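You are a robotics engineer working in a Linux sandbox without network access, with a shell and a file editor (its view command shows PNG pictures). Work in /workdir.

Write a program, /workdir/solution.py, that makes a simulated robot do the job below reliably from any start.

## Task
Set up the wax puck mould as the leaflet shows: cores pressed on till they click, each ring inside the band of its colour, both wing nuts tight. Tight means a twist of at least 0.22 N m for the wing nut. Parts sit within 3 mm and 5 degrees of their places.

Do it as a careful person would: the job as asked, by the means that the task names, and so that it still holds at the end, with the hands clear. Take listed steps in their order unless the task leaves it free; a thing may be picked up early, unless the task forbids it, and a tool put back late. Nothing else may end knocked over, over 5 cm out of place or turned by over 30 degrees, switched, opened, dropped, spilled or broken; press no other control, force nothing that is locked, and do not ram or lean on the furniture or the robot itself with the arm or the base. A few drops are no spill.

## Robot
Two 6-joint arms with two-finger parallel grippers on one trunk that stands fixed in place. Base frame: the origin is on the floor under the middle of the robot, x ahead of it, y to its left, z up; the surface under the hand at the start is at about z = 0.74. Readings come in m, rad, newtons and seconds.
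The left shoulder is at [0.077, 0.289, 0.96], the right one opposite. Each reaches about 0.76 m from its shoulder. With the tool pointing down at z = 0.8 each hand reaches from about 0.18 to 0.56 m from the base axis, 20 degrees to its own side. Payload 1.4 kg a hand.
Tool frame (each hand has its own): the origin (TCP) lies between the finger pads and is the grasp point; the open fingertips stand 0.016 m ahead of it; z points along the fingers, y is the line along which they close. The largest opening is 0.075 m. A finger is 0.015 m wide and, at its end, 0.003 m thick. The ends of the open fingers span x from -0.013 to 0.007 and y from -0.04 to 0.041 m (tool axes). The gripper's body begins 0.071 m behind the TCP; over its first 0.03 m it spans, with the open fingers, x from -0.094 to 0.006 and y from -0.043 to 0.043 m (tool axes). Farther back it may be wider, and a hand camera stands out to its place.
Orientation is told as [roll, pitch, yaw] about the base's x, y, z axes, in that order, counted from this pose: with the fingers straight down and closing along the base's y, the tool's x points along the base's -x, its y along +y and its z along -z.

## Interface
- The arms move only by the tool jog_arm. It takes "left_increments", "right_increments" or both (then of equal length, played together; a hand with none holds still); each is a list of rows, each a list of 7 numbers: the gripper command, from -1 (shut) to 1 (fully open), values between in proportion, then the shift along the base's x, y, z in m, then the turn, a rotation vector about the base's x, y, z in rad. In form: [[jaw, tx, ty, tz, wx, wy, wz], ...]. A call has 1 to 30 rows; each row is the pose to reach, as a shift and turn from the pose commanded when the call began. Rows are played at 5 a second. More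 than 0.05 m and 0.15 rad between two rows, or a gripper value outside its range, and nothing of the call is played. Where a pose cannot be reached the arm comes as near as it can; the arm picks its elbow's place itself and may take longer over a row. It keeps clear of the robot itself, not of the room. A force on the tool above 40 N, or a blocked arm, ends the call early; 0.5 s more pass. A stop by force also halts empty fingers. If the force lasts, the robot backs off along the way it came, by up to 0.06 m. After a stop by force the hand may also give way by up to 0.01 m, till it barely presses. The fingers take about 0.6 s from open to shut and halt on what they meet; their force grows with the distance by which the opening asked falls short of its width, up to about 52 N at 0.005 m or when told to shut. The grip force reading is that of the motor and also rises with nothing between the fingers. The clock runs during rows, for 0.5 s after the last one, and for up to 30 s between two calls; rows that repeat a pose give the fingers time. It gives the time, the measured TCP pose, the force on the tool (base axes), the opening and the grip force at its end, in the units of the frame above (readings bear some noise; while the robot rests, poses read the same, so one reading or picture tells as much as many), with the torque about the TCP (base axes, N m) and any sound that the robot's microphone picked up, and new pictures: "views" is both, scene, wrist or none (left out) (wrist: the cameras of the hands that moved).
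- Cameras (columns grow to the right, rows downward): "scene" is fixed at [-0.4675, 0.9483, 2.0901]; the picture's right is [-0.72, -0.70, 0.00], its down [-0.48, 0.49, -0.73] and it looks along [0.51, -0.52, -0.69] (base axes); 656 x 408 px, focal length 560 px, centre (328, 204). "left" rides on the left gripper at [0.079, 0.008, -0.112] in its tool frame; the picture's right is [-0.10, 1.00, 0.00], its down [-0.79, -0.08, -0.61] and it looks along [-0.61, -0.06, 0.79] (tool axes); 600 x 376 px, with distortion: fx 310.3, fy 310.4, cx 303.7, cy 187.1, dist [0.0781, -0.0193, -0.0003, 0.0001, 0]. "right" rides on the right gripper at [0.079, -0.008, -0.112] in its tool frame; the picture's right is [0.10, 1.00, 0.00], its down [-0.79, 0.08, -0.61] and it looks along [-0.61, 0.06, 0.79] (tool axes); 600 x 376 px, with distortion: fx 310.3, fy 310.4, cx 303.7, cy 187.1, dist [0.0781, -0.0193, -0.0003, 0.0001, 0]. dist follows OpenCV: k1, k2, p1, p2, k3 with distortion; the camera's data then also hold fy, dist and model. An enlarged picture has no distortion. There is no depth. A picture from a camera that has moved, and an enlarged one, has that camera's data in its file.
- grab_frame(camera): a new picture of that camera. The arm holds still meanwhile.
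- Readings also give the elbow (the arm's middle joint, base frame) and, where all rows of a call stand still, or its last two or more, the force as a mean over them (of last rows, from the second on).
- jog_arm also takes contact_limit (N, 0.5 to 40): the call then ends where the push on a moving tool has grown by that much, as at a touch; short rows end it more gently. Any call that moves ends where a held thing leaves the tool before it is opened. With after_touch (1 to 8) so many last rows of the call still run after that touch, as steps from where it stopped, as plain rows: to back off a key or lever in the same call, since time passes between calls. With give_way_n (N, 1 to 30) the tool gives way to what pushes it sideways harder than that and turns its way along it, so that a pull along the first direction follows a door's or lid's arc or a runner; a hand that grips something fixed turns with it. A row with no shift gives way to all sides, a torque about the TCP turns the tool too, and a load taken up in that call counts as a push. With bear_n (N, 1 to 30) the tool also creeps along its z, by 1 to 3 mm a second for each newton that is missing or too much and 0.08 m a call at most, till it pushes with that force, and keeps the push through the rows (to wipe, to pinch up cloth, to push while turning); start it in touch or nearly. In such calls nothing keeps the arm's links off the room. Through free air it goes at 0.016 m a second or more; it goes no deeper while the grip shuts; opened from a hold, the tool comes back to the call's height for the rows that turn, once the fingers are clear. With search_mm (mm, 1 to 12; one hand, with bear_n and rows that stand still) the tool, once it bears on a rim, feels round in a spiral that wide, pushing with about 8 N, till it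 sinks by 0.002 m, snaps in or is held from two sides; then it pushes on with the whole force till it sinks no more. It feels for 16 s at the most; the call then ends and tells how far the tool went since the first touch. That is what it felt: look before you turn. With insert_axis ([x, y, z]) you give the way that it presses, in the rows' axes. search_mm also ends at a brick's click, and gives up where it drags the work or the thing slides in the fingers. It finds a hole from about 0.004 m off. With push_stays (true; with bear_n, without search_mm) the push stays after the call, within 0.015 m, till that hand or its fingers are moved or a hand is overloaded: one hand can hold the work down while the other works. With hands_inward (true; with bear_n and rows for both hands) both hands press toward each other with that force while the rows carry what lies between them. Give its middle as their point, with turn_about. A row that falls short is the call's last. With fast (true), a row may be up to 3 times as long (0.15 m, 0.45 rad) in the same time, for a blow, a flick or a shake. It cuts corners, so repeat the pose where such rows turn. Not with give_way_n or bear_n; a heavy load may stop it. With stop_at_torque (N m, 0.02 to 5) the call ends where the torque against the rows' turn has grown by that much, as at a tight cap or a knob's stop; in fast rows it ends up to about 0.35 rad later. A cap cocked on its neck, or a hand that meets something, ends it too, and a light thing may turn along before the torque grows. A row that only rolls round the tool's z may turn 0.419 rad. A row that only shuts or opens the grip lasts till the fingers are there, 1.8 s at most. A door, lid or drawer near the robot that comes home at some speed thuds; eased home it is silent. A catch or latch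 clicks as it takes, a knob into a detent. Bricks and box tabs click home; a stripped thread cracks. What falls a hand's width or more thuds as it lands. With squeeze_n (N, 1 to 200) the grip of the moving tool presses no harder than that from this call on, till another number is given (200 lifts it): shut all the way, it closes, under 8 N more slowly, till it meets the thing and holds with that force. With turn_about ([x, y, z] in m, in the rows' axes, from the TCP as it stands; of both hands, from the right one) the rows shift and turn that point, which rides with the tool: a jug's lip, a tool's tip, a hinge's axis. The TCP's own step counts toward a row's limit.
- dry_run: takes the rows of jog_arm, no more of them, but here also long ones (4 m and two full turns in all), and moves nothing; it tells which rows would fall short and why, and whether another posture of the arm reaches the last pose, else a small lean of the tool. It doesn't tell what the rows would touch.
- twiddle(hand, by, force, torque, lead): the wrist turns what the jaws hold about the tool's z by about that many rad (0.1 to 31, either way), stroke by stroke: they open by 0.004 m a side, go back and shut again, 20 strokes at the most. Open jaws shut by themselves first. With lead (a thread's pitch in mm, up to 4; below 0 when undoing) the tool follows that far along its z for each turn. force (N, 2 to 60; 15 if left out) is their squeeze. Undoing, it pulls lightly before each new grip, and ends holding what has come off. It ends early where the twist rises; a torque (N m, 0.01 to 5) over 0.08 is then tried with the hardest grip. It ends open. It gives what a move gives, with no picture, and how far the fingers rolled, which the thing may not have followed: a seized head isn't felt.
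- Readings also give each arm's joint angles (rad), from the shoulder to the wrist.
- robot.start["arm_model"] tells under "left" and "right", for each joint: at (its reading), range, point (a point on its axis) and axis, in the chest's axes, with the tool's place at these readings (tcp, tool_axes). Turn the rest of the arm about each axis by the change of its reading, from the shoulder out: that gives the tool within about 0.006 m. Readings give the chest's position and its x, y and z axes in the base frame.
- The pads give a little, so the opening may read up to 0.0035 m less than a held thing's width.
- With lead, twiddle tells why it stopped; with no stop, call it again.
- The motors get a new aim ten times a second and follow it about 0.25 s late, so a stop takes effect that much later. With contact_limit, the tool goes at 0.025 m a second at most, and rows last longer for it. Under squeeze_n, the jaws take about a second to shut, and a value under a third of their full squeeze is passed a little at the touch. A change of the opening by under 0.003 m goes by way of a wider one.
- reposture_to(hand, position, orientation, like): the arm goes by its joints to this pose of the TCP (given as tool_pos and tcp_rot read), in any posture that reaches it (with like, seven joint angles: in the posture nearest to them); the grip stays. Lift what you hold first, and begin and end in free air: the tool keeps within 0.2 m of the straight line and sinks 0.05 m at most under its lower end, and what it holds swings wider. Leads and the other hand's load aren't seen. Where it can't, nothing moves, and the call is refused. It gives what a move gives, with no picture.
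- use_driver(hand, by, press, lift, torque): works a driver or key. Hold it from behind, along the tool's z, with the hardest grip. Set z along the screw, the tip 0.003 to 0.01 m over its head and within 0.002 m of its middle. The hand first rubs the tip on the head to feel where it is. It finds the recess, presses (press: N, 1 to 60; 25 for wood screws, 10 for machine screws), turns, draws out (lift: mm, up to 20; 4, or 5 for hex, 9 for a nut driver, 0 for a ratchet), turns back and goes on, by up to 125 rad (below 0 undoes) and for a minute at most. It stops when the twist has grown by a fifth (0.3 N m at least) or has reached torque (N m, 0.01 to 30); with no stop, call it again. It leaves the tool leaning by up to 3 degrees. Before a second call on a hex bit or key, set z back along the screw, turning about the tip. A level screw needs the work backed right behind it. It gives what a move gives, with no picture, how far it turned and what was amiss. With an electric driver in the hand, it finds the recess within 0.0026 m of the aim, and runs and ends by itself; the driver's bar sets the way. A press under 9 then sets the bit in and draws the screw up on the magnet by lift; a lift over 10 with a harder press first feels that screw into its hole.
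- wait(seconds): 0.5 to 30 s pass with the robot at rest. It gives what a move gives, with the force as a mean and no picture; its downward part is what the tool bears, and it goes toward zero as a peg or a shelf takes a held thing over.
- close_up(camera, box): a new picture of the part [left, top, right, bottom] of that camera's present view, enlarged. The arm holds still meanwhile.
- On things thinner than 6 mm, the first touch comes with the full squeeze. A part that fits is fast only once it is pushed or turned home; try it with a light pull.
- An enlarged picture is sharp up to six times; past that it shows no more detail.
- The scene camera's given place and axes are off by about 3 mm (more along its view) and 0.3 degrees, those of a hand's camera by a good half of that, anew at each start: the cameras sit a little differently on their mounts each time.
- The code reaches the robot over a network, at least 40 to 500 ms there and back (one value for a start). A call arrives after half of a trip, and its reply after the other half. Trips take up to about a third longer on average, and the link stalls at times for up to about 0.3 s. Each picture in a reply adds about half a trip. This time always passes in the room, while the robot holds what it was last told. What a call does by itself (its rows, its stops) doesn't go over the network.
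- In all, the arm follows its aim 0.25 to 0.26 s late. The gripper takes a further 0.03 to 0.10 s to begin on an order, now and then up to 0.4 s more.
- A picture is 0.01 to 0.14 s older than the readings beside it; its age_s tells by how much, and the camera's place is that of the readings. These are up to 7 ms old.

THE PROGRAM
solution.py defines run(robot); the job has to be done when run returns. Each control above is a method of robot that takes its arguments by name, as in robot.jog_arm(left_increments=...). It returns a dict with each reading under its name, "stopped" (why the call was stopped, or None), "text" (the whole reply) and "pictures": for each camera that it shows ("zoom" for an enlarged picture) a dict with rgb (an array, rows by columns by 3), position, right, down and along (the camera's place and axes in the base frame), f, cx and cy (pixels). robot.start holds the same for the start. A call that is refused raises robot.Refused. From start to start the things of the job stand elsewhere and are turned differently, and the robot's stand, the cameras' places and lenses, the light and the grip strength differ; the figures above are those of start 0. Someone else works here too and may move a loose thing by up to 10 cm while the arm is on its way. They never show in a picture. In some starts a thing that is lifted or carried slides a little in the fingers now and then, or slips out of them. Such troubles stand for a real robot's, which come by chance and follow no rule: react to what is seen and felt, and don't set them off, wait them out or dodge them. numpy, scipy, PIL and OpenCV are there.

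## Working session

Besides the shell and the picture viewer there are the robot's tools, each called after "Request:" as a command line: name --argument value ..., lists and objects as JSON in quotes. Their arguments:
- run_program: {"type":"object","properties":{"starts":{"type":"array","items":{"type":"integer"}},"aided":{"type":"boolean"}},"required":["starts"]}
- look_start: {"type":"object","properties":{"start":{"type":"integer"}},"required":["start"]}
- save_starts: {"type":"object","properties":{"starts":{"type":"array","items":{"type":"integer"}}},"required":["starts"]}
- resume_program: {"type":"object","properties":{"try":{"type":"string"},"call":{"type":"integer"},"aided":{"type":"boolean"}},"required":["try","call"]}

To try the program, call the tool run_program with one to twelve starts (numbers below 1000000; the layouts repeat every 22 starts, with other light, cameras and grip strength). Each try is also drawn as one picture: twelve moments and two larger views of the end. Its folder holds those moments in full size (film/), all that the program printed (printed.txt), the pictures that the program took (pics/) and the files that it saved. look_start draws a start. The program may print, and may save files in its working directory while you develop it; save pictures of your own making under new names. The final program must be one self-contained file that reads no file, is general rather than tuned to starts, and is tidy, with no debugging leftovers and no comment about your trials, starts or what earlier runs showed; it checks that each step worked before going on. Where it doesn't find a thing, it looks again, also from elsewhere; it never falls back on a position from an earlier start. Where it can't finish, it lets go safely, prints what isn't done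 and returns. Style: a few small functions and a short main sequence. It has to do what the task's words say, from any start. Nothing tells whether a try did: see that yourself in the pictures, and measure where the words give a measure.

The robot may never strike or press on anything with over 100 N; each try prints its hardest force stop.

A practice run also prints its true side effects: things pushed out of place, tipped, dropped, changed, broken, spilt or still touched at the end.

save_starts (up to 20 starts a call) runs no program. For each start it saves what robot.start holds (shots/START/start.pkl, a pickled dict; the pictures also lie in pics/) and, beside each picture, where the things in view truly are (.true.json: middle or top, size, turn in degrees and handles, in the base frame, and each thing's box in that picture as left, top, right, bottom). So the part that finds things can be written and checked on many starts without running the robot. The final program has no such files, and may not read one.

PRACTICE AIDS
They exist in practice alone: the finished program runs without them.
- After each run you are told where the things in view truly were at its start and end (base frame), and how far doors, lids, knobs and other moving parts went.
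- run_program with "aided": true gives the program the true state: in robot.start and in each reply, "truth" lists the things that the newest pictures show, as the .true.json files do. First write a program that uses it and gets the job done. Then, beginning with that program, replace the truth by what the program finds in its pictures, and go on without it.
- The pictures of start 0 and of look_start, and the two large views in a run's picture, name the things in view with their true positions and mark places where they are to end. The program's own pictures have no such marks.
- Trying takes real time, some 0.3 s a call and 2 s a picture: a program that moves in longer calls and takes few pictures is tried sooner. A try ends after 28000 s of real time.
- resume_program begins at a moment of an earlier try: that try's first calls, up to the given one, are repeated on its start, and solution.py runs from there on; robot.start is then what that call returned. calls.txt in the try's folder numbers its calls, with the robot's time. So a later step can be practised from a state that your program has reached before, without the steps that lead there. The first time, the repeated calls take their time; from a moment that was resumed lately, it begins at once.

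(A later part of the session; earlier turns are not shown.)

```bash
cd /workdir; cat src/c_sight.py src/d_arm.py src/e_plan.py
```

```text
@lru_cache(16)
def tints(view):
    """Maps of how brassy, orange, teal and light the picture is, with its colour cast taken out."""
    soft = cv2.GaussianBlur(view.rgb, (0, 0), 1) + 5
    hue, saturation, value = cv2.split(cv2.cvtColor(soft / np.median(soft[::4, ::4], (0, 1)), cv2.COLOR_RGB2HSV))

    def near(middle, width, least):
        return np.exp(-np.square(((hue - middle) / width) ** 2)) * np.clip((saturation - least) / .15, 0, 1)
    return {"brass": near(45, 11, .35), "orange": near(19, 13, .2), "teal": near(180, 25, .15), "light": np.log(value)}


def likely_places(view, kind, foot):
    """The poses at a given height at which the picture's colours best suit a kind of thing, with their scores."""
    cell = 2 * MM if kind.radius < .1 else 4 * MM
    table = grid(np.arange(.16, .84, .02), spread(.76, .02), [foot])
    table = table[view.shows(table)]
    if not len(table):
        return []
    xs, ys = (np.arange(low - .02, high + .02, cell) for low, high in zip(table.min(0)[:2], table.max(0)))
    cells = grid(xs, ys, [foot]).reshape(len(xs), len(ys), 3)
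    maps = tints(view)
    layers = {(tint, height): sample(maps[tint], view.pixels(cells + height * Z), 0)
              for tint, _, height, _, _ in kind.marks}
    yaws = np.arange(0, np.pi, 2 * cell / kind.radius) if kind.oblong else [0]
    scores = np.zeros((len(yaws), len(xs), len(ys)), np.float32)
    for score, yaw in zip(scores, yaws):
        for tint, radius, height, weight, at in kind.marks:
            for step in np.rint(carried(turn(Z, yaw), circle(radius, 0, 12, at)[:, :3]) / cell).astype(int):
                score += weight / 12 * np.roll(layers[tint, height], -step[:2], (0, 1))
    best = scores.max(0) * view.shows(cells + kind.height / 2 * Z)
    peaks = np.argwhere((best > .4) & (best == maximum_filter(best, int(.03 / cell))))
    peaks = sorted(map(tuple, peaks), key=lambda peak: -best[peak])[:2 if kind.radius > .1 else 8]
    return [(best[peak], shift(cells[peak]) @ turn(Z, yaws[scores[(...,) + peak].argmax()])) for peak in peaks]


def scored(view, kind, tint, pose, share):
    return Thing(kind, pose, min(tint, 1) * share * edge_scores(view, pose, outline_of(kind.edges, view, pose), 1))


def sightings(view, kind, feet, doubt):
    """What may be things of a kind in a picture, standing at one of these heights, scored by colours and edges."""
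    found = [scored(view, kind, tint, *locate(view, guess, kind.edges, doubt)[:2])
             for foot in feet for tint, guess in likely_places(view, kind, foot)]
    return likeliest(found, lambda point: view.pixels(point) * view.pixel_size(found[0].middle))


def unsteady(pose):
    return abs(np.sin(2 * tilt_of(pose))) > .25


def weighed(kind, pose, share):
    """A fit's pose and share, less something if the thing neither stands nor lies flat, or sinks into the table."""
    sunk = max(TABLE - .004 - kind.floor(pose), 0)
    return pose, (share - .1 * unsteady(pose) - 10 * sunk) * (tilt_of(pose) < kind.topple + .1)


def tumbled(view, kind, pose):
    """Locates a thing near a pose, however it may be tilted; returns what weighed does."""
    middle, step = up(kind.height / 2), .0045 / max(kind.radius, kind.height / 2)
    tilts = grid(spread(kind.topple, step), spread(kind.topple, step), [0])
    spins = turn(tilts[norm(tilts, axis=1) < kind.topple])[:, None] @ turn(Z, spread(kind.oblong, 1) * 1.3 * step)
    guesses, fits = levelled(pose @ middle) @ spins @ inv(middle), []
    for some in unsteady(guesses), ~unsteady(guesses):
        rough = locate(view, guesses[some], kind.edges, doubt(6, 12, .15, .15))[0]
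        for farther in np.outer(spread(.09, .02), place_of(rough @ middle - view.pose)):
            fits.append(weighed(kind, *locate(view, shift(farther) @ rough, kind.edges, doubt(1, 3, .1, .039))[:2]))
    return max(fits, key=lambda fit: fit[1])


def fallen_sightings(view, kind, known):
    """What may be things of a kind, other than the known ones, that lie anyhow and on anything."""
    def new(point):
        apart = [norm(view.pixels(point) - view.pixels(thing.middle)) * view.pixel_size(point) for thing in known]
        return min(apart, default=1) > .015 and norm(abs(point[:2]) - shoulder(1)[:2]) < .7

    blob = replace(kind, marks=[(tint, radius, 0, weight, at) for tint, radius, _, weight, at in kind.marks])
    for level in {.009, max(kind.seat, .009)}:
        for tint, middle in likely_places(view, blob, BASE_TOP + level):
            if new(place_of(middle)):
                thing = scored(view, kind, tint + .15, *tumbled(view, kind, middle @ up(-kind.height / 2)))
                if new(thing.middle):
                    yield Thing(kind, rested(thing.pose), .65 * thing.score, True)


def likeliest(things, where=lambda point: point[:2]):
    """The convincing sightings, best first, with one left of those that lie together."""
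    kept = []
    for thing in sorted(things, key=lambda thing: -thing.score):
        if all(norm(where(thing.middle) - where(other.middle)) > max(thing.kind.radius, .02) for other in kept):
            kept.append(thing)
    return [thing for thing in kept if thing.score > (.12 if thing.kind.radius > .1 else .2 if thing.fallen else .25)]


# ---------------------------------------------------------------- one arm

WIDE_OPEN = .075
TRAVEL_HEIGHT = TABLE + .14


class Arm:
    """Moves one arm to true poses, by a model of how its readings are off."""

    def __init__(self, robot, name):
        self.robot, self.name, self.side = robot, name, 1 if name == "left" else -1
        self.reply, self.lash = robot.start, np.zeros(6)
        self.error = np.zeros(len(ERROR_SIZES))
        self.joints = joints_for(self.side, self.reading())[0]
        self.whole = View(robot.start["pictures"][name])
        self.mount = inv(self.reading()) @ self.whole.pose
        self.mounts_read = [self.mount]
        self.opening, self.aim, self.sound = WIDE_OPEN, None, ""
        self.tried = []            # where it has set out to grip since the last step was done

    def read(self, what):
        return np.array(self.reply[f"{self.name}_{what}"])

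    def reading(self):
        spin = Rotation.from_euler("xyz", self.read("tcp_rot")).as_rotvec()
        return shift(self.read("tool_pos")) @ turn(spin) @ DOWN

    @property
    def pose(self):
        return true_tool_pose(self.side, self.joints + self.lash, self.error)

    @property
    def aimed(self):
        return self.joints if self.aim is None else self.aim

    @property
    def clicked(self):
        """Whether the last sound since the fingers shut was a click."""
        return self.sound == "snap"

    def joints_to(self, pose):
        aim = pose
        for _ in range(4):
            joints, slack = joints_for(self.side, aim)
            aim = pose @ inv(true_tool_pose(self.side, joints, self.error)) @ tool_pose(self.side, joints)
        return joints, slack

    def leeway(self, pose):
        """How far (m, or tenths of a rad) a pose lies inside the arm's reach and its joints' ranges."""
        joints, slack = self.joints_to(pose)
        return np.minimum(slack, np.minimum(joints - JOINT_RANGES[0], JOINT_RANGES[1] - joints).min(-1) / 10)

    def bearing(self, pose):
        return np.arctan2(*(place_of(pose) - shoulder(self.side))[1::-1])

    def station(self, pose):
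        """The joint angles to aim at for a pose, drawn in if it is out of reach."""
        inward = min(self.joints_to(pose)[1] - MM, 0) * turn(Z, self.bearing(pose))[:3, 0]
        end = self.joints_to(shift(inward) @ pose)[0]
        return np.clip(end - np.clip(self.lash + 3 * (self.joints + self.lash - end), -BACKLASH, BACKLASH), *JOINT_RANGES)

    def strain(self, at, forces):
        """How far each soft joint's aim must lie beyond it for a point on the tool to push with these forces."""
        places = place_of(tool_pose(self.side, self.joints + 1e-5 * np.eye(7, 6)) @ at)
        return forces @ (places[:6] - places[6]).T / 1e-5 / STIFFNESS

    def way(self, stations, pace, swing=.13):
        """Rows from the present aim through these joint angles, at most pace (m) and swing (rad) apart."""
        rows = [self.aimed]
        for end in stations:
            path = tool_pose(self.side, np.linspace(rows[-1], end, 11))
            steps = step_between(path[:-1], path[1:]) * 10
            count = int(max(norm(steps[:, :3], axis=1).max() / pace, norm(steps[:, 3:], axis=1).max() / swing)) + 1
            rows += list(np.linspace(rows[-1], end, count + 1)[1:])
        rows = np.array([rows[0], *rows, rows[-1], rows[-1]])
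        return .28 * rows[:-2] + .44 * rows[1:-1] + .28 * rows[2:]      # eased, so that the soft arm doesn't swing

    def play(self, path, touching=False, **options):
        """Plays rows of joint angles. Out of touch, the next call makes up for what these fell short."""
        jaw = float(np.clip(2 * self.opening / WIDE_OPEN - 1, -1, 1))
        for part in np.split(path, range(30, len(path), 30)):
            rows = step_between(tool_pose(self.side, self.aimed), tool_pose(self.side, part)).tolist()
            self.reply = self.robot.jog_arm(**{f"{self.name}_increments": [[jaw, *row] for row in rows]}, **options)
            before, self.joints = self.joints, joints_for(self.side, self.reading())[0]
            self.lash = np.clip(self.lash + before - self.joints, -BACKLASH, BACKLASH)
            self.sound = self.reply.get("heard") or self.sound
            self.aim = None if self.reply["stopped"] or "out of reach" in self.reply["text"] else part[-1]
            if self.reply["stopped"]:
                raise Failed(self.reply["stopped"])
        if not touching:
            self.aim = None

    def go(self, *poses, pace=.01):
        self.play(self.way(map(self.station, poses), pace))

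    def travel(self, pose):
        """Goes up, across and down to a pose; if the arm is at full stretch on the way, it draws in and sets out anew."""
        for _ in range(3):
            ends = np.array([up(max(TRAVEL_HEIGHT - end[2, 3], 0)) @ end for end in (self.pose, pose)])
            path = true_tool_pose(self.side, np.linspace(*map(self.station, ends), 4), self.error)
            path[:, 2, 3] = np.linspace(*ends[:, 2, 3], 4)
            self.go(*path, *[pose] * int(pose[2, 3] < TRAVEL_HEIGHT), pace=.04)
            if "out of reach" not in self.reply["text"] or norm(place_of(self.pose - pose)) < .03:
                return
            self.play(self.way([self.joints + [0, -.15, .15, 0, 0, 0]], .02))
        raise Failed(f"the {self.name} hand does not get where it should")

    def settle(self, pose, tolerance):
        for _ in range(4):
            miss = step_between(self.pose, pose)
            if norm(miss[:2]) > tolerance or abs(miss[2]) > 3 * tolerance or norm(miss[3:]) > .02:
                self.go(pose, pace=.007)

    def lower(self, pose):
        """Sinks to a pose from just over it, bit by bit as the joints' friction gives."""
        for _ in range(5):
            if (self.pose - pose)[2, 3] > MM:
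                self.go(pose, pace=.005)

    def push(self, poses, downward, at=np.eye(4), pace=.005, sideways=(0,)):
        """Goes to a pose, or through several, and bears on it with each of these forces in turn."""
        forces = np.outer(downward, -Z) + np.outer(sideways, turn(Z, self.joints[0])[:3, 1])
        stations = [self.station(pose) for pose in poses.reshape(-1, 4, 4)]
        self.play(self.way(stations + self.strain(at, forces), pace), True)

    def grip(self, opening, squeeze=200):
        self.opening, self.sound = opening, self.sound if opening else ""
        self.play(np.array([self.aimed] * 2), True, squeeze_n=squeeze)

    def holds(self, width):
        return self.opening == 0 and -.004 < self.read("finger_gap") - width < .002

    def park(self):
        rest = shift([.21, .48 * self.side, 1]) @ hand_frame(.8 * self.side, .1)
        if norm(step_between(self.pose, rest)[:3]) > .03:
            self.travel(rest)

    def look(self, box=None):
        """A picture from the hand's camera, or an enlarged part of it; its data also sharpen the joints' reading."""
        if box is None:
            view = View(self.robot.grab_frame(camera=self.name)["pictures"][self.name])
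        else:
            view = View(self.robot.close_up(camera=self.name, box=box)["pictures"]["zoom"])
        self.mounts_read.append(inv(self.reading()) @ view.pose)
        self.joints = joints_for(self.side, view.pose @ inv(median_pose(self.mounts_read)))[0]
        view.pose = self.pose @ self.mount
        return view

    def look_at(self, point, radius):
        whole = self.whole
        whole.pose = self.pose @ self.mount
        half = max(radius / whole.pixel_size(point) / whole.size[1], 1 / 12) * whole.size
        if half[0] > .45 * whole.size[0]:
            return self.look()
        middle = np.clip(whole.pixels(point), half, whole.size - half)
        return self.look([int(round(v)) for v in (*(middle - half), *(middle + half))])


# ---------------------------------------------------------------- planning a move

LEANS = np.linspace(0, .98, 15)
SPINS = np.linspace(0, 2 * np.pi, 64, endpoint=False)
FIRST_TWIST = 8                    # steps of SPINS by which a nut is turned on before it is let go
TRUNK = grid([.117], spread(.4, .04), [.855], [.05])
CAMERA = np.array([(x, y, z) for x, z in ((62, -125), (96, -99), (110, -117)) for y in range(-25, 26, 10)]) * MM
HOUSING = np.vstack([CAMERA, grid([-.094], spread(.046, .015), [-.05, -.075, -.1]), grid([-.094], spread(.09, .02), [-.115])])
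AWKWARD = 5


class Bench:
    """The arms, and what is known of the things on the table."""

    def __init__(self, robot):
        self.arms = [Arm(robot, "left"), Arm(robot, "right")]
        self.first_views = [View(robot.start["pictures"][arm.name]) for arm in self.arms]
        self.base = self.carrying = None
        self.loose, self.fitted, self.board = [], [], []
        self.slack = [*STUDS, STUDS[0]]             # the first nut is tried again once the second is tight

    def seat(self, kind, at):
        return self.base @ shift([*at, kind.seat])

    def free_seats(self, kind):
        return [at for at in SEATS[kind] if (kind, at) not in self.fitted]

    def open_steps(self):
        return [kind for kind in SEATS if self.free_seats(kind)]

    def cylinders(self, but, later=()):
        """Upright cylinders (x, y, top, radius) round all other things, with these later steps taken as done."""
        fitted = self.fitted + [(kind, at) for kind in later for at in SEATS[kind]]
        things = [Thing(BASE, self.base), *self.loose, *(Thing(kind, self.seat(kind, at)) for kind, at in fitted)]
        return np.vstack([thing.bulk() for thing in things if thing is not but] + self.board)


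@dataclass
class Plan:
    """How to move a thing: the tool's pose on it, and the thing's poses where it is taken and left."""
    cost: float
    arm: Arm = None
    thing: Thing = None
    grasp: np.ndarray = None
    width: float = None
    opening: float = None
    askew: float = 0               # how far the closing jaws will turn it
    start: np.ndarray = None
    end: np.ndarray = None
    at: tuple = None               # its seat on the base; None if it is only put down

    @property
    def lean(self):
        return np.pi - tilt_of(self.grasp)


def finger_points(opening):
    """Points on the fingers (tool frame)."""
    sections = (16, -7.5, 2.5), (2, -18, 4), (-12, -31, 6), (-26, -42, 11), (-38, -51, 16), (-50, -94, 21), (-71, -94, 21)
    return np.vstack([grid(np.linspace(back, 7.5, 5), side * (opening / 2 / MM + np.array([0, thick])), [z])
                      for z, back, thick in sections for side in (1, -1)]) * MM


def clearance(points, cylinders):
    """The least distance of each set of points from upright cylinders."""
    xs, ys, zs = np.moveaxis(points, -1, 0).astype(np.float32, order="C")
    return np.min([np.maximum(np.sqrt((xs - x) ** 2 + (ys - y) ** 2) - radius, zs - top).min(-1)
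                   for x, y, top, radius in np.float32(cylinders)], 0)


def hindrance(arm, tools, middle, cylinders):
    """What speaks against these tool poses for taking a thing: it would be hidden, or the like has been tried."""
    eyes = place_of(tools @ arm.mount)[:, None]
    hidden = clearance(middle + np.linspace(.1, 1, 16)[:, None] * (eyes - middle), cylinders) < .004
    likeness = [np.exp(-((tools - other) ** 2).sum(1) @ [3, 3, 3, 2000]) for other in arm.tried]
    return (AWKWARD + 1) * hidden + 2 * sum(likeness)


def efforts(arm, kind, poses, grasps, opening, cylinders, taking=False):
    """How awkward each grasp (rows) is on a thing in each of these poses (columns); infinite out of reach."""
    tools, floor = poses @ grasps[:, None], kind.floor(poses[0])
    joints, slack = joints_for(arm.side, tools)
    likely = (slack > -.04) & (abs(joints[..., 5]) < 2.2) & (tools[..., 2, 2] < -.5) & (abs(tools[..., 2, 1]) < .5)
    cost, tools = np.full(likely.shape, np.inf), tools[likely]
    if likely.any():
        leeway = np.minimum(arm.leeway(tools), arm.leeway(up(.03) @ tools))
        apart = norm(cylinders[:, :2] - poses[0, :2, 3], axis=1)
        beside = [*cylinders[(apart > .005) & (apart < .17) & (cylinders[:, 2] > floor + .006)], *TRUNK]
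        fingers, housing = carried(tools, finger_points(opening)), carried(tools, HOUSING)
        room = np.min([clearance(fingers, beside), clearance(housing, [*cylinders, *TRUNK]), housing[..., 2].min(1) - TABLE], 0)
        cost[likely] = (np.where(leeway > .003, 2 * np.exp(-leeway / .012), np.inf) + abs(joints[likely, 4:]) @ [.4, .15]
                        + 8 * np.exp(-np.maximum(room, -.008) / .004) + 5 * abs(tools[:, 2, 1])
                        + 2 * np.maximum(floor - fingers[..., 2].min(1), 0) / MM)
        if taking:
            cost[likely] += hindrance(arm, tools, Thing(kind, poses[0]).middle, beside)
    return cost


def holds(thing, seating):
    """Sets of grasps on a thing: the tool's poses on it, its width, the opening, how far each is askew, its drawback."""
    kind, tilt = thing.kind, tilt_of(thing.pose)
    if tilt > .5 and not seating:
        yaws, width = (np.pi / 2 + spread(.31, .15), .037) if kind is NUT else ([0], kind.width)
        leans = np.outer([1, -1], np.r_[LEANS[9:], 1.25, 1.57, 1.9, 2.2]).ravel()
        yaw, lean, rise = grid(yaws, leans, [0] if kind is NUT else [-.012, -.006, 0, .008]).T
        yield up(rise) @ kind.side_grasp(yaw, lean), width, width + .01, 0 * lean, 100 * abs(rise)
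    square = SPINS[:32] if kind is PLATE else [0], kind.width + .014
    for yaws, opening in [square] * int(tilt < 1.2) + [([-1, -.7, -.35, .35, .7, 1], .05)] * int(kind is NUT and tilt < .2):
        ways = grid(yaws, LEANS, [0, .009] if kind.height > .03 else [0], [0, .5, 1])
        yaw, lean, rise, short = ways[(ways[:, 3] == 0) | (ways[:, 1] > .7) & (kind is not PLATE)].T
        askew = yaw * (kind is NUT)                 # a nut that is gripped askew turns square in the jaws
        drawback = lean + 2 * lean ** 4 + 100 * rise + 3 * short + 1.5 * np.sqrt(abs(askew))
        yield up(rise) @ kind.grasp(yaw, lean, .2 * kind.width * short - .004 * abs(askew) * lean), kind.width, opening, askew, drawback


def plans(arm, thing, cylinders, goal, at):
    """Ways for an arm to take a thing to its seat, or to a spot on the table."""
    kind = thing.kind
    starts = rested(thing.pose) @ turn(Z, SPINS[::32 if kind.oblong else 1])
    ends = goal @ turn(Z, SPINS[::32 if kind is PLATE or kind.oblong and tilt_of(goal) > 1 else 1])
    for grasps, width, opening, askew, drawback in holds(thing, at):
        taking = efforts(arm, kind, starts, grasps, opening, cylinders, taking=True)
        if np.isfinite(taking.min()):
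            leaving = efforts(arm, kind, ends, turn(Z, -askew) @ grasps, width + .012, cylinders)
            if kind is NUT and at:
                leaving = np.maximum(leaving, np.roll(leaving, FIRST_TWIST, 1))
            total = taking.min(1) + leaving.min(1) + drawback
            k = total.argmin()
            yield Plan(total[k], arm, thing, grasps[k], width, opening, askew[k],
                       starts[taking[k].argmin()], ends[leaving[k].argmin()], at)


def cheapest(options):
    return min(options, key=lambda plan: plan.cost, default=Plan(np.inf))


def best_plan(bench, thing, cylinders, goal, at=None, extra=0):
    plan = cheapest(plan for arm in bench.arms if extra < np.inf for plan in plans(arm, thing, cylinders, goal, at))
    return replace(plan, cost=plan.cost + extra)


def free_spots(bench, thing):
    """Poses on the open table for a thing, the handiest for both arms first."""
    spots = grid(np.arange(.27, .55, .03), spread(.5, .03), [TABLE])
    poses = (shift(spots)[:, None] @ turn(Z, SPINS[:32:8 if thing.kind is PLATE else 32])).reshape(-1, 4, 4)
    shape = Thing(thing.kind, np.eye(4)).bulk()
    room = clearance(carried(poses, shape[:, :3] * [1, 1, 0]), bench.cylinders(thing)) - shape[0, 3]
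    return sorted(poses[room > .035], key=lambda pose: norm(place_of(pose)[:2] - [.33, 0]))


def detours(bench, thing, at):
    """First legs of ways to a seat by way of the table, each with the cost of the whole way."""
    kind, cylinders, spots = thing.kind, bench.cylinders(thing), free_spots(bench, thing)
    for spot in spots[::len(spots) // 20 + 1] if thing.lying else spots[:36:3]:
        onward = 2 + best_plan(bench, Thing(kind, spot), cylinders, bench.seat(kind, at), at).cost
        yield best_plan(bench, thing, cylinders, spot, extra=onward)
        for yaw in SPINS[::16] if thing.lying else []:          # it may first be laid where it is easy to stand up
            laid = spot @ up(kind.width / 2) @ turn(Z, yaw) @ turn(X, np.pi / 2) @ up(-kind.height / 2)
            standing_up = best_plan(bench, Thing(kind, laid), cylinders, spot, extra=2 + onward).cost
            yield best_plan(bench, thing, cylinders, laid, extra=standing_up)


def next_move(bench, kind):
    """Plans the next move for this kind of part: that of a fallen one, or else the hardest."""
    things, seats = [thing for thing in bench.loose if thing.kind is kind], bench.free_seats(kind)
    if not things:
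        raise Failed(f"no loose {kind.name} is in sight")
    direct = [[best_plan(bench, thing, bench.cylinders(thing), bench.seat(kind, at), at) for at in seats] for thing in things]
    pairs = zip(*linear_sum_assignment([[min(plan.cost, 999) for plan in row] for row in direct]))
    row, column = max(pairs, key=lambda pair: (things[pair[0]].fallen, direct[pair[0]][pair[1]].cost))
    plan = direct[row][column]
    return plan if plan.cost < AWKWARD else cheapest([plan, *detours(bench, things[row], seats[column])])


def shut_in(bench, thing):
    """Whether a thing would be awkward to take once the steps before its own are done."""
    later = list(SEATS)[:list(SEATS).index(thing.kind)]
    now, then = (best_plan(bench, thing, bench.cylinders(thing, steps), thing.pose).cost for steps in ((), later))
    return then > now + AWKWARD
```

```bash
cd /workdir; cat src/f_find.py src/g_work.py
```

```text
# ---------------------------------------------------------------- finding things

def doubt(across, upward, tilt, yaw):
    """How far a pose may be off, given in mm and rad."""
    return [across * MM, across * MM, upward * MM, tilt, tilt, yaw]


def overviews(bench, attempt):
    """Enlarged pictures that cover the table, taken from a little elsewhere at each attempt."""
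    views, middle = [], 0 if bench.base is None else .4 * bench.base[1, 3]
    for arm in bench.arms:
        for x, y, lean in (.49, .265, .25), (.42, .335, .12), (.33, .265, .03), (.21, .31, 0):
            arm.opening = WIDE_OPEN
            arm.travel(shift([x, middle + (y - .06 * np.sin(2 * attempt)) * arm.side, 1.01]) @ hand_frame(0, lean))
            views += [arm.look(box) for box in ([0, 0, 310, 194], [290, 0, 600, 194])]
        arm.park()
    return views


def find_base(views, kind=BASE):
    """The base's pose, in a list that is empty if it is not found; it may also be told by the plate on it."""
    found = [thing for view in views for thing in sightings(view, kind, [BASE_TOP + kind.seat], doubt(12, 12, .06, .06))]
    return [levelled(up(BASE_TOP - thing.pose[2, 3]) @ thing.pose) for thing in likeliest(found)[:1]]


def viewpoints(arm, base):
    """Tool poses within reach from which the hand's camera sees the base from all sides."""
    for yaw, lean, distance in (0, .55, .24), (-.6, .4, .33), (-1.2, 0, .22), (0, -.15, .3), (.6, .1, .2), (1.2, .3, .3):
        steps = np.arange(25)
        eyes = place_of(arm.mount) + np.outer(distance + .003 * steps, [-.42, 0, .91])
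        poses = shift(place_of(base)) @ hand_frame(arm.bearing(base) + yaw * .95 ** steps, lean + .03 * steps) @ shift(-eyes)
        poses[:, 2, 3] = np.maximum(poses[:, 2, 3], TRAVEL_HEIGHT)
        yield poses[np.argmax(arm.leeway(poses) > .006)]


def camera_mount(arm, view):
    """The camera's pose on the tool, from where it sees the open fingers."""
    fingers = locate(view, view.pose @ inv(arm.mounts_read[0]), finger_edges, doubt(2, 2, .002, .002))[0]
    return inv(fingers) @ view.pose


def calibrate(arm, base, slack):
    """Fits an arm's errors to views of the base, whose pose may be off by slack; returns the base's pose."""
    def misfit(values):
        joints, seen, weights = map(np.array, zip(*sights))
        error, step = np.split(values * sizes, [-6])
        poses = true_tool_pose(arm.side, joints, error) @ arm.mount @ seen
        return np.r_[(step_between(nudged(base, step), poses)[:, None] @ weights).ravel(), values]

    sizes = np.r_[ERROR_SIZES, slack, slack, 0, 0, 0, 2 * slack]
    values, step, sights, mounts = 0 * sizes, np.zeros(6), [], []
    for pose in viewpoints(arm, base):
        arm.travel(pose)
        view = arm.look()
        seen = locate(view, nudged(base, step), band_edges, doubt(13, 13, .05, .05))[0]
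        seen, share, information = locate(view, seen, band_edges, doubt(2, 4, .03, .03))
        mounts.append(camera_mount(arm, view))
        arm.mount = median_pose(mounts)
        if share > .55:
            covariance = inv(information) + np.diag(np.square(doubt(.5, .5, .001, .001)))
            sights.append((arm.joints + arm.lash, inv(view.pose) @ seen, np.linalg.cholesky(inv(covariance))))
            values = least_squares(misfit, values).x
            arm.error, step = np.split(values * sizes, [-6])
        debug('cal', round(share, 2), sights and round(norm(misfit(values)), 1))
    debug(arm.error * 1000, step * 1000, step_between(arm.mount, np.array(mounts)) * 1000)
    arm.park()
    if len(sights) < 4 or norm(misfit(values)) > 15:
        arm.error = 0 * ERROR_SIZES
        raise Failed(f"the {arm.name} hand's views of the base don't agree")
    return nudged(base, step)


def get_bearings(bench, attempt):
    """Finds the base and calibrates both arms on it."""
    found = (not attempt and find_base(bench.first_views)) or find_base(overviews(bench, attempt))
    if not found:
        raise Failed("the base is not in sight")
    near, far = sorted(bench.arms, key=lambda arm: -arm.side * found[0][1, 3])
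    bench.base = calibrate(far, calibrate(near, found[0], .05), 0)


def find_parts(bench, views, kind, mishap):
    """The loose parts of a kind; after a mishap they may have fallen anywhere."""
    wanted, feet = len(bench.free_seats(kind)), {kind.foot, TABLE if mishap else kind.foot}
    found = likeliest(thing for view in views for thing in sightings(view, kind, feet, doubt(2, 5, .01, .07))
                      if (abs(place_of(inv(bench.base) @ thing.pose))[:2] > [.115, .076]).any())
    known = [thing for thing in found if thing.score > kind.sure]
    if mishap and kind is bench.open_steps()[0] and len(known) < wanted:
        known += [Thing(kind, bench.seat(kind, at)) for at in SEATS[kind] if (kind, at) in bench.fitted]
        found = likeliest(found + [thing for view in views for thing in fallen_sightings(view, kind, known)])
    debug(kind.name, [(round(t.score, 2), place_of(t.pose).round(3).tolist(), *[round(tilt_of(t.pose), 2)] * t.fallen) for t in found[:6]])
    return found[:wanted]


def take_stock(bench, attempt):
    """Looks over the table for all that is left to fit, and after a mishap for the base too."""
    views = overviews(bench, attempt)
    for base in find_base(views, BASE if bench.free_seats(PLATE) else PLATE) if attempt else []:
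        if norm(place_of(base - bench.base)) < .12:
            bench.base = base @ turn(Z, np.pi * (base[:3, 0] @ bench.base[:3, 0] < 0))
    bench.loose = [thing for kind in bench.open_steps() for thing in find_parts(bench, views, kind, attempt > 0)]
    bench.board = bench.board or [[*place_of(thing.pose), .045] for thing in bench.loose if thing.kind is DISC]


def see(arm, kind, pose, unsure, edges=None, loose=False):
    """A close look at a thing near a pose: where it is. A loose one is also sought at other tilts."""
    def as_far_as_shown(seen, share, *_):
        return seen, share / max(view.shows(carried(seen, outline_of(edges, view, seen)[:, :3])).mean(), .6)

    edges, unsure = edges or kind.edges, [*unsure[:5], unsure[5] if kind.oblong else .03]
    for _ in range(2):                              # the arm may still sway at the first look
        view = arm.look_at(Thing(kind, pose).middle, 1.15 * max(kind.radius, kind.height / 2) + 3 * unsure[0])
        rough = locate(view, pose, edges, unsure)[0]
        seen, share = as_far_as_shown(*locate(view, rough, edges, np.minimum(unsure, doubt(1, 1, .02, .05))))
        if share > .5:
            break
    if loose and (share < kind.clear or tilt_of(pose) > .08):
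        other, better = as_far_as_shown(*tumbled(view, kind, pose))
        if better > max(weighed(kind, seen, share)[1] + .03, kind.sure):
            seen, share = other, better
    debug_fit(arm, kind.name, view, pose, seen, share, edges)
    if share < (.6 * kind.clear if loose else .3):
        raise Failed(f"the {kind.name} is not where it was")
    return seen if kind.oblong else spun_like(seen, pose)


def see_held(plan, held):
    """Where a thing sits in the hand, given where it was last."""
    def edges(eye):
        outline = kind.edges(eye)
        x, y, z = carried(held, outline[:, :3]).T
        return outline[(abs(y) < plan.width / 2 - .0012) | (x > .009) | (z > .018) | (kind is PLATE)]

    arm, kind = plan.arm, plan.thing.kind
    seen = inv(arm.pose) @ see(arm, kind, arm.pose @ held, doubt(2.5, 2.5, .04, .3 if kind is NUT else .05), edges)
    return seen if kind is PLATE else spun_like(seen, held)


def mould_edges(fitted, eye):
    """The edges that tell where the base is: those of the plate once it is on, till then of the bands and rings."""
    def edges(kind, at):
        seat = np.array([*at, kind.seat])
        return kind.edges(eye - seat) + np.r_[seat, np.zeros(6)]

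    if (PLATE, (0, 0)) in fitted:
        return edges(PLATE, (0, 0))
    outline = np.vstack([band_edges(eye)] + [edges(kind, at) for kind, at in fitted if kind in RINGS.values()])
    sight = eye - outline[:, :3]
    rays = outline[:, None, :3] + np.linspace(.003, .04, 12)[:, None] * (sight / sight[:, 2:])[:, None]
    parts = [(*at, kind.seat + kind.height, kind.radius) for kind, at in fitted]
    return outline[clearance(rays, parts) > -MM] if parts else outline


def see_mould(bench, arm):
    """Brings the base's pose up to date, as this arm sees it from here."""
    def edges(eye):
        outline = mould_edges(bench.fitted, eye)
        return outline[view.shows(carried(bench.base, outline[:, :3])) | (np.arange(len(outline)) % 20 == 0)]

    view = arm.look()
    seen, share, _ = locate(view, bench.base, edges, doubt(3, 2, .005, .01))
    if share < .45:
        rough = locate(view, bench.base, edges, doubt(8, 2, .005, .06))[0]
        seen, share, _ = locate(view, rough, edges, doubt(3, 2, .005, .01))
    debug_fit(arm, 'mould', view, bench.base, seen, share, edges)
    if share < .25:
        raise Failed("the base is not where it was")
    bench.base = seen


def see_stud(bench, arm, at):
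    """How far the top of a stud is from where the plate suggests (base's axes)."""
    top = guess = bench.base @ shift([*at, .053])
    view, across = arm.look_at(place_of(top) - .007 * Z, .02), 1.2
    for edges, below, least in [(washer_edges, .017, .35), (stud_edges, 0, .55)][(WASHER, at) not in bench.fitted:]:
        seen, share, _ = locate(view, guess @ up(-below), edges, doubt(across, .2, .001, .001))
        debug_fit(arm, 'stud', view, guess @ up(-below), seen, share, edges)
        if share > least:
            guess, across = seen @ up(below), .5
    return place_of(inv(top) @ guess)


# ---------------------------------------------------------------- moving parts

GIVE = .0008                       # how far outward a held part gives when it bears on something


def approach(plan):
    """Brings the open hand over a thing and looks where it is; tells whether it lies as the plan expects."""
    arm, thing = plan.arm, plan.thing
    arm.opening = plan.opening
    arm.tried.append(plan.start @ plan.grasp)
    arm.travel(up(thing.kind.overlap + .022) @ plan.start @ plan.grasp)
    thing.pose = rested(see(arm, thing.kind, plan.start, doubt(5, 4, .01, .1), loose=True))
    return tilt_of(inv(plan.start) @ thing.pose) < .12 and norm(step_between(plan.start, thing.pose)[3:]) < .3


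def pick(bench, plan):
    """Grips a thing and lifts it; returns where it sits in the hand."""
    arm, kind, seen = plan.arm, plan.thing.kind, plan.thing.pose
    arm.settle(up(kind.overlap + .005) @ seen @ plan.grasp, 2 * MM)
    for _ in range(4):
        tool = rested(seen) @ plan.grasp
        arm.settle(up(.003) @ tool, MM)
        if kind.tips < MM:                          # the fingertips feel for what it lies on
            arm.push(tool, [0, 1.5])
        else:
            arm.lower(tool)
        with suppress(Failed):
            seen = see(arm, kind, rested(seen), doubt(1, 1, .005, .03))
        held = inv(arm.pose) @ seen
        debug('  grasp miss', place_of(plan.grasp @ held) * 1000)
        if (abs(place_of(plan.grasp @ held)) < [.0015, .003, max(.002, kind.tips / 3)]).all():
            break
    arm.grip(0, kind.squeeze)
    if not arm.holds(plan.width):
        raise Failed(f"the {kind.name} is not in the hand")
    bench.carrying, held = plan, shift(-Thing(kind, held).middle * Y) @ held @ turn(Z, plan.askew)
    with suppress(Failed):
        held = see_held(plan, held)
    arm.push(up([0, .03]) @ tool, [-kind.weight], held, .01)
    arm.aim = None
    return held


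def let_go(bench, plan):
    arm, bench.carrying = plan.arm, None
    arm.grip(plan.width + .012)
    arm.aim = None
    clear = up(plan.thing.kind.height + .012) @ arm.pose
    arm.go(clear, shift(-.04 * clear[:3, 2] * [1, 1, 0]) @ clear, pace=.012)


def put_down(bench, plan, spot, held):
    arm, kind = plan.arm, plan.thing.kind
    arm.travel(up(.025) @ spot @ inv(held))
    with suppress(Failed):
        held = see_held(plan, held)
    arm.go(up(.008) @ spot @ inv(held))
    arm.push(spot @ inv(held), [0, kind.weight + 1.5, kind.weight + .5], held)
    let_go(bench, plan)
    plan.thing.pose = rested(see(arm, kind, spot, doubt(3, 3, .01, .1), loose=True))


def peck(arm, kind, aim, held, force):
    """Touches a held part down on its guide with a slight wiggle; returns its pose, less the guide's height."""
    heights = kind.entry + np.array([1.5, -3.5, -3.5, -3.5, -3.5]) * MM
    arm.push(up(heights) @ aim @ inv(held), [-1.5] + 4 * [force], held, .005, [0, 0, 1.5, -1.5, 0])
    return up(-kind.entry) @ arm.pose @ held


def slip_on(bench, plan, held):
    """Brings a held part over its seat and feels it onto its guide; returns the pose to press it to, and its hold."""
    arm, kind = plan.arm, plan.thing.kind
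    on_base, drift = inv(bench.base) @ plan.end, np.zeros(3)
    arm.travel(up(kind.entry + .03 - .018 * plan.lean) @ plan.end @ inv(held))
    for k in range(30):
        if k % 3 == 1 or k == 0:
            held = see_held(plan, held)
            if kind is not PLATE:
                see_mould(bench, arm)
        if k == 0:
            on_base = shift(see_stud(bench, arm, plan.at) if plan.at in STUDS else drift) @ on_base
            arm.go(up(kind.entry + .006) @ bench.base @ on_base @ inv(held), pace=.005)
        spiral = kind.play * np.sqrt(max(k - 2, 0)) * turn(Z, 2.4 * k)[:3, 0] * [1 + plan.lean ** 2 / 2, 1, 1] - GIVE * X
        spot = shift(turn(Z, arm.joints[0])[:3, :3] @ spiral) @ bench.base @ on_base
        miss = place_of(peck(arm, kind, shift(drift) @ spot, held, 1.5 + k / 20) - spot)
        debug('  peck', k, *[(turn(Z, -arm.bearing(spot))[:3, :3] @ v * 1000).round(1) for v in (place_of(spot - bench.base @ on_base), miss + place_of(spot - bench.base @ on_base))])
        if norm(miss[:2]) > .01:
            break
        if miss[2] < -.003:
            return shift(drift) @ spot, held
        drift -= .6 * miss * [1, 1, 0]
    raise Failed(f"the {kind.name} does not go on")


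def press_home(arm, kind, aim, held):
    """Presses a held part down to its seat: a core till it clicks, a nut with a first twist."""
    arm.push(aim @ inv(held), [1, kind.weight + 1.5], held)
    if kind is CORE:                                # it stays pressed till it is let go: the least pull undoes the click
        for force in 3.5, 5, 7, 11, 15:
            if not arm.clicked:
                with suppress(Failed):
                    arm.push(aim @ inv(held), [force], held, .01)
                arm.push(aim @ inv(held), [1.8], held, .004)
        return
    if kind is NUT:
        turning = [arm.station(aim @ turn(Z, -angle) @ inv(held)) for angle in SPINS[1:FIRST_TWIST + 1]]
        arm.play(arm.way(turning + arm.strain(held, -2 * Z), .01), True)
        aim = aim @ turn(Z, -SPINS[FIRST_TWIST])
    debug('  pressed', step_between(aim, arm.pose @ held) * 1000)
    arm.push(aim @ inv(held), [kind.weight + .3], held, .012)


def check_seated(bench, arm, thing, at):
    """Looks whether a part sits in its place, and if so counts it as fitted."""
    kind = thing.kind
    if kind is not PLATE:
        see_mould(bench, arm)
    off = inv(bench.seat(kind, at)) @ see(arm, kind, thing.pose, doubt(1.5, 2, .02, 1 if kind is NUT else .02))
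    debug('  seated', place_of(off) * 1000, round(tilt_of(off), 3))
    if max(norm(off[:2, 3]), off[2, 3]) > .004 or tilt_of(off) > .08:
        raise Failed(f"the {kind.name} does not sit in its place")
    bench.loose.remove(thing)
    bench.fitted.append((kind, at))
    for arm in bench.arms:
        arm.tried = []


def move(bench, plan):
    """Carries out a plan and checks the outcome. If the thing lies otherwise than planned for, that is only noted."""
    if np.isinf(plan.cost):
        raise Failed("a part or its place is out of reach")
    arm, thing, kind = plan.arm, plan.thing, plan.thing.kind
    debug('MOVE', kind.name, arm.name, plan.at, 'cost %.1f lean %.2f' % (plan.cost, plan.lean), place_of(plan.start), '#%d' % (len(arm.robot.LOG) - 1))
    bench.arms[arm.side > 0].park()
    if kind is PLATE and plan.at and not thing.fallen:              # once held, it hides the base from the camera
        on_base = inv(bench.base) @ plan.end
        arm.travel(up(.03) @ plan.end @ plan.grasp @ shift(.05 * plan.lean * (X - Z)))
        see_mould(bench, arm)
        plan.end = bench.base @ on_base
    if not approach(plan):
        return
    for at in bench.free_seats(kind):
        if kind is not CORE and norm(place_of(thing.pose - bench.seat(kind, at))[:2]) < .008:
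            with suppress(Failed):
                return check_seated(bench, arm, thing, at)
    held = pick(bench, plan)
    if not plan.at:
        return put_down(bench, plan, plan.end, held)
    aim, held = slip_on(bench, plan, held)
    bench.carrying = None
    press_home(arm, kind, aim, held)
    let_go(bench, plan)
    thing.pose, thing.fallen = bench.seat(kind, plan.at), True
    if kind is not CORE or arm.clicked:             # a core that isn't fast is taken up again
        check_seated(bench, arm, thing, plan.at)


def free_hands(bench):
    """Puts back what a hand still holds and draws both hands back."""
    plan, bench.carrying = bench.carrying, None
    if plan and plan.arm.holds(plan.width):
        put_down(bench, plan, plan.start, inv(plan.grasp))
    for arm in bench.arms:
        if arm.opening < .025:
            arm.grip(max(arm.read("finger_gap") + .012, .028))
        arm.park()


def make_room(bench):
    for thing in bench.loose:
        if shut_in(bench, thing):
            move(bench, cheapest(best_plan(bench, thing, bench.cylinders(thing), spot) for spot in free_spots(bench, thing)[:4]))


def assemble(bench):
    for _ in range(40):
        if not bench.open_steps():
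            return
        move(bench, next_move(bench, bench.open_steps()[0]))
    raise Failed("the parts keep ending up out of their places")
```

```bash
cd /workdir; cat src/h_nuts.py src/y_main.py src/z_dev.py; cd dev; for d in ../runs/040*; do echo $d; grep -n -B3 -A3 "pop" $d/debug.txt | cut -c1-200; done
```

```text
# ---------------------------------------------------------------- tightening the nuts
# To run a nut down, the half-open fingers stand on either side of its hub and push the wings round, like a slotted key.

ROLL = 1.87                        # rad that the wrist rolls to either side
HOVER = .03                        # how far the key is drawn off the nut between strokes
TWIST = .45                        # N m at the wrist, whose own friction takes a part of it
LAST_TURN = .25                    # rad, at most, in one hard grip


def see_nut(arm, nut):
    return levelled(see(arm, NUT, nut, doubt(2, 1.5, .003, 1)))


def key_pose(arm, nut, floor, roll):
    """The tool's pose round a nut's hub at this roll of the wrist, leaning no more than the reach asks for."""
    frames = hand_frame(arm.bearing(nut), np.arange(0, .7, .01)) @ turn(Z, -roll)
    tools = shift(place_of(nut) + .006 * Z) @ frames @ shift(np.outer(np.clip(.01 * frames[:, 2, 0], -.003, .003), X))
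    lowest = carried(tools, grid([-.0075, .0075], [-.0105, .0105], [.016]))[..., 2].min(1)
    tools = tools @ up((max(floor + .001, nut[2, 3] - .002) - lowest) / frames[:, 2, 2])
    return tools[np.argmax(np.minimum(arm.leeway(tools[:, None] @ up([0, -HOVER])).min(1), .005))]


def rolling(arm, nut, floor, end, depth):
    """Rows that roll the key round a nut, so much deeper than where it fits, from where the wrist stands to this roll."""
    start = np.arctan2(*(turn(Z, arm.bearing(nut))[:3, 1] @ arm.pose[:3, :2] * [-1, 1]))
    keys = np.array([key_pose(arm, nut, floor, roll) @ up(depth) for roll in np.linspace(start, end, 8)[1:]])
    return arm.way(arm.joints_to(keys)[0], .03, .14)


def wind(arm, nut, floor):
    """Rolls the wrist to its end; tells whether it got there."""
    with suppress(Failed):
        arm.grip(.018)
    for _ in range(5):
        with suppress(Failed):
            arm.play(rolling(arm, nut, floor, -ROLL, .002), True, stop_at_torque=.4)
        debug('  turned', round(-arm.joints[5], 2), arm.read("torque")[2])
        if "left the tool" not in (arm.reply["stopped"] or ""):
            break
    return not arm.reply["stopped"] and arm.read("torque")[2] < .15


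def stroke(arm, nut, floor):
    """Turns a nut by up to half a turn; returns about how it then stands, and whether it ran freely."""
    def wings(nut):
        return wrapped(yaw_of(nut) - arm.bearing(nut) - .55, np.pi) + .55

    roll, arm.opening = wings(nut), .033
    arm.play(rolling(arm, nut, floor, min(roll, ROLL), -HOVER))
    nut = see_nut(arm, nut)
    key = key_pose(arm, nut, floor, min(roll + wrapped(wings(nut) - roll, np.pi), ROLL))
    arm.go(key @ up(-.018), key, pace=.008)
    if norm(place_of(arm.pose - key)) > .005:
        arm.go(key)
    debug('  key', round(roll, 2), round(wings(nut), 2), 'tilt', round(np.pi - tilt_of(key), 2), (step_between(key, arm.pose)[:3] * 1000).round(1), 'height', round((nut[2, 3] - floor) * 1000, 1))
    free = norm(place_of(arm.pose - key)) < .009 and wind(arm, nut, floor)
    arm.aim, arm.opening = None, .033
    arm.go(arm.pose @ up(-HOVER))
    return shift(place_of(nut)) @ turn(Z, arm.bearing(nut) + arm.joints[5] + .4), free


def seize(bench, arm, nut):
    """Grips a nut hard by the tips of its wings, or by its hub with the wings just clear; returns its pose and the grasp."""
    sides, by_tips, slopes, leans = grid([0, np.pi], [0, 1], spread(.21, .1), LEANS).T
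    pivots = up(.005 + .011 * by_tips)
    grasps = (turn(Z, sides + np.where(by_tips, np.pi / 2, .33 * leans - .58)) @ pivots @ turn(X, slopes) @ inv(pivots)
              @ up(np.where(by_tips, .0055, .0015 + .007 * abs(slopes))) @ NUT.grasp(0, leans, 0))
    cost = efforts(arm, NUT, nut @ turn(Z, [0, -LAST_TURN]), grasps, .028, bench.cylinders(None)).max(1)
    best = (cost + leans - .3 * by_tips).argmin()
    if np.isinf(cost[best]):
        raise Failed("a wing nut is out of reach")
    grasp, arm.opening = grasps[best], .05 if by_tips[best] else .028
    arm.travel(up(.035) @ nut @ grasp)
    nut = see_nut(arm, nut)
    arm.go(up(.02) @ nut @ grasp)
    arm.settle(up(.003) @ nut @ grasp, MM)
    arm.lower(nut @ grasp)
    debug('  seize', by_tips[best], 'lean', '%.2f/%.1f' % (leans[best], slopes[best]), 'cost', round(cost[best], 1), (step_between(nut @ grasp, arm.pose)[:3] * 1000).round(1))
    arm.grip(0)
    return nut, grasp


def clinch(bench, arm, nut):
    """Twists a nut bit by bit in a hard grip; returns about how it then stands, and whether it withstood the full twist."""
    def twist_to(angle):
        arm.play(arm.way([arm.joints_to(nut @ turn(Z, -angle) @ grasp)[0] + offset], .03), True)
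        debug('  twisted', round(angle, 2), round(-yaw_of(inv(nut) @ arm.pose @ inv(grasp)), 2), arm.read("torque")[2], arm.read("finger_gap"), arm.read("wrist_force"))
        return arm.read("torque")[2] * (arm.read("finger_gap") > .012)

    nut, grasp = seize(bench, arm, nut)
    angle, twist, offset = 0, arm.read("torque")[2], arm.aimed - arm.joints_to(nut @ grasp)[0]
    while twist < TWIST and angle < LAST_TURN:
        angle += (TWIST + .15 - max(twist, 0)) / STIFFNESS[5]
        twist = twist_to(angle)
    twist_to(angle - twist / STIFFNESS[5])
    arm.grip(max(arm.read("finger_gap") + .012, .028))
    arm.aim = None
    arm.go(up(.035) @ arm.pose, pace=.015)
    return nut @ turn(Z, -angle), twist >= TWIST


def tighten(bench, at):
    """Turns a nut till it is down on its washer and withstands the full twist."""
    floor = bench.seat(WASHER, at) @ up(WASHER.height)
    arm, other = sorted(bench.arms, key=lambda arm: -arm.side * floor[1, 3])
    debug('TIGHTEN', at, arm.name, '#%d' % (len(arm.robot.LOG) - 1))
    other.park()
    arm.opening = .028
    arm.travel(key_pose(arm, floor, floor[2, 3], 0) @ up(-.045))
    see_mould(bench, arm)
    floor = bench.seat(WASHER, at) @ up(WASHER.height)
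    bench.fitted.remove((NUT, at))
    nut, free = levelled(see(arm, NUT, floor @ up(.004), doubt(2, 3, .003, 1))), False
    bench.fitted.append((NUT, at))
    for _ in range(26):
        if (nut - floor)[2, 3] < (.0005 if free else .004):
            nut, tight = clinch(bench, arm, see_nut(arm, nut))
            if tight:
                return bench.slack.remove(at)
        nut, free = stroke(arm, nut, floor[2, 3])
    raise Failed("a wing nut does not get tight")


# ---------------------------------------------------------------- the job

PATIENCE = 7                       # setbacks in a row, with no step done between them


def left_to_do(bench):
    parts = [f"{len(bench.free_seats(kind))} x {kind.name} not fitted" for kind in SEATS if bench.free_seats(kind)]
    return parts + [f"{len(set(bench.slack))} x wing nut not tight"] * bool(bench.slack)


def run(robot):
    bench, setbacks = Bench(robot), []
    while setbacks.count(left_to_do(bench)) < PATIENCE:
        try:
            free_hands(bench)
            if bench.base is None:
                get_bearings(bench, len(setbacks))
            take_stock(bench, len(setbacks))
            make_room(bench)
            assemble(bench)
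            while bench.slack:
                tighten(bench, bench.slack[0])
            free_hands(bench)
            return print("The mould is set up.")
        except (Failed, robot.Refused, ValueError) as trouble:
            print("Setback:", trouble)
            setbacks.append(left_to_do(bench))
    print("Not done:", ", ".join(left_to_do(bench)))
    with suppress(Failed, robot.Refused):
        free_hands(bench)

# ---- development only
import pickle, time, builtins, traceback, resource
cv2.setNumThreads(1)
np.set_printoptions(precision=3,suppress=True,linewidth=200,legacy='1.25')
T0=time.time(); LIMIT=105
class Logged:
    def __init__(s,robot):
        s._r=robot; s.start=robot.start; s.Refused=robot.Refused; s.LOG=[]; s._log('start',{},robot.start); s.truth=robot.start.get('truth')
    def _log(s,name,kw,rep):
        d={k:v for k,v in rep.items() if k!='pictures'}
        if rep.get('pictures'): d['pics']={c:{**p,'rgb':cv2.imencode('.jpg',p['rgb'],[cv2.IMWRITE_JPEG_QUALITY,97,cv2.IMWRITE_JPEG_SAMPLING_FACTOR,cv2.IMWRITE_JPEG_SAMPLING_FACTOR_444])[1]} for c,p in rep['pictures'].items()}
        if rep.get('truth'): s.truth=rep['truth']
        s.LOG.append((name,kw,d))
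    def note(s,**kw): s.LOG[-1][2].setdefault('note',{}).update(kw)
    def save(s): pickle.dump(s.LOG,open('log.pkl','wb'))
    def __getattr__(s,name):
        def f(**kw):
            if time.time()-T0>LIMIT*60 or len(s.LOG)>1600: raise RuntimeError('dev guard')
            rep=getattr(s._r,name)(**kw); s._log(name,kw,rep)
            if rep.get('stopped'): debug('  #%d stopped:'%(len(s.LOG)-1),rep['stopped'])
            if rep.get('heard'): debug('  #%d heard'%(len(s.LOG)-1),rep['heard'])
            return rep
        return f
_look=Arm.look
def _look2(self,*a,**k):
    v=_look(self,*a,**k); self.robot.note(pose=v.pose.copy(),tool=self.pose,arm=self.name,joints=self.joints,error=self.error.copy(),args=a); return v
Arm.look=_look2
_dbg=open('debug.txt','w',buffering=1)
def print(*a): builtins.print('#%d'%(len(ROBOT.LOG)-1),*a); debug('#%d'%(len(ROBOT.LOG)-1),*a)
def debug(*a): builtins.print(*a,file=_dbg)
def debug_fit(arm,name,view,guess,fit,share,edges):
    arm.robot.note(kind=name,fit=fit,guess=guess,share=share,outline=outline_of(edges,view,fit))
    debug('  #%d see %s %.2f'%(len(arm.robot.LOG)-1,name,share),(step_between(guess,fit)*1000).round(1))
def state_of(b):
    return dict(arms=[{k:v for k,v in vars(a).items() if k not in('robot','reply','whole')} for a in b.arms],base=b.base,board=b.board,loose=[(t.kind.name,t.pose) for t in b.loose],fitted=[(k.name,at) for k,at in b.fitted])
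def _keep(f):
    def g(bench,*a): ROBOT.note(state=pickle.dumps(state_of(bench))); return f(bench,*a)
    return g
move,tighten,take_stock=_keep(move),_keep(tighten),_keep(take_stock)
_run=run
def run(robot):
    global ROBOT
    ROBOT=Logged(robot); t=time.process_time()
    try: (globals().get('go') or _run)(ROBOT)
    finally: ROBOT.save(); debug('cpu',round(time.process_time()-t),resource.getrusage(0).ru_maxrss//1000)
def restore(robot,run,call):
    L=pickle.load(open(f'/workdir/runs/{run}/log.pkl','rb')); st=pickle.loads(L[call][2]['note']['state'])
    robot.start={**L[0][2],'pictures':{c:{**p,'rgb':cv2.imdecode(p['rgb'],1)} for c,p in L[0][2]['pics'].items()}}
    b=Bench(robot); rep=robot.wait(seconds=.5); K={k.name:k for k in SEATS}
    for a,s in zip(b.arms,st['arms']): vars(a).update(s); a.reply=rep; a.joints=joints_for(a.side,a.reading())[0]
    b.base,b.board,b.loose,b.fitted=st['base'],st['board'],[Thing(K[n],p) for n,p in st['loose']],[(K[n],at) for n,at in st['fitted']]
    return b
../runs/040_start242
104-  #195 see mould 0.80 [ 1.1 -1.9 -0.5 -3.1 -1.2 -1.5]
105-  peck 0 [-0.8  0.   0. ] [-0.1  0.3 -5.3]
106-  #199 heard snap
107:  #201 heard pop
108-MOVE core right (-0.041, -0.04) cost 0.5 lean 0.35 [ 0.52  -0.099  0.763] #202
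109-  #204 see core 0.99 [ -0.2   0.6  -0.    1.2 -12.4   0.9]
110-  #213 see core 0.97 [ 0.6  0.  -0.3 -1.3 -5.8  0.6]
111-  grasp miss [ 0.93   0.528 -0.012]
112-  #214 heard snap
113-  #215 see core 0.99 [  0.3  -0.2   0.8  23.1 -31.8  -0.2]
114:  #216 heard pop
115-  #218 see core 0.99 [-0.1  0.3 -0.3 -3.2 -1.4  0.1]
116-  #219 see mould 0.84 [-0.1  0.7 -0.   0.1 -0.8 -0.4]
117-  peck 0 [-0.8  0.   0. ] [-0.4 -0.7 -8.6]
../runs/040_start243
../runs/040_start244
89-  #178 see mould 0.67 [ 0.  -1.   0.8 -1.1 -1.4  1.4]
90-  peck 0 [-0.8  0.   0. ] [-0.7 -0.1 -6.3]
91-  #181 heard snap
92:  #182 heard pop
93-MOVE core left (0.041, -0.04) cost 0.5 lean 0.35 [0.529 0.065 0.764] #183
94-  #185 see core 1.00 [  0.8   0.2  -0.   -6.4 -10.8   0.6]
95-  #189 see core 0.96 [-0.1 -0.1 -0.7 -2.4 -2.8 -0.1]
96-  grasp miss [ 0.926 -0.306  1.612]
97-  #190 heard snap
98-  #191 see core 0.99 [ -0.6   0.1   0.6 -14.6 -33.9  -0.1]
99:  #192 heard pop
100-  #194 see core 0.97 [-0.2  0.2  0.1  7.6 22.5 -0. ]
101-  #195 see mould 0.91 [ 0.7  1.  -0.8  0.3 -1.1 -1.7]
102-  peck 0 [-0.8 -0.   0. ] [ 1.2  0.  -0.5]
../runs/040_start251
../runs/040_start253
../runs/040_start257
../runs/040_start259
../runs/040_start263
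143-  #240 see mould 0.71 [ 0.6 -1.9 -0.  -2.9 -0.6 -0.9]
144-  peck 0 [-0.8  0.   0. ] [-0.4 -0.2 -7.5]
145-  #244 heard snap
146:  #245 heard pop
147-  #246 heard snap
148-  #250 see mould 0.79 [-1.4  0.3  0.  -1.3  1.1  1.7]
149-  #251 see core 0.99 [-1.6 -0.1  1.9  2.  -4.3  1.3]
```

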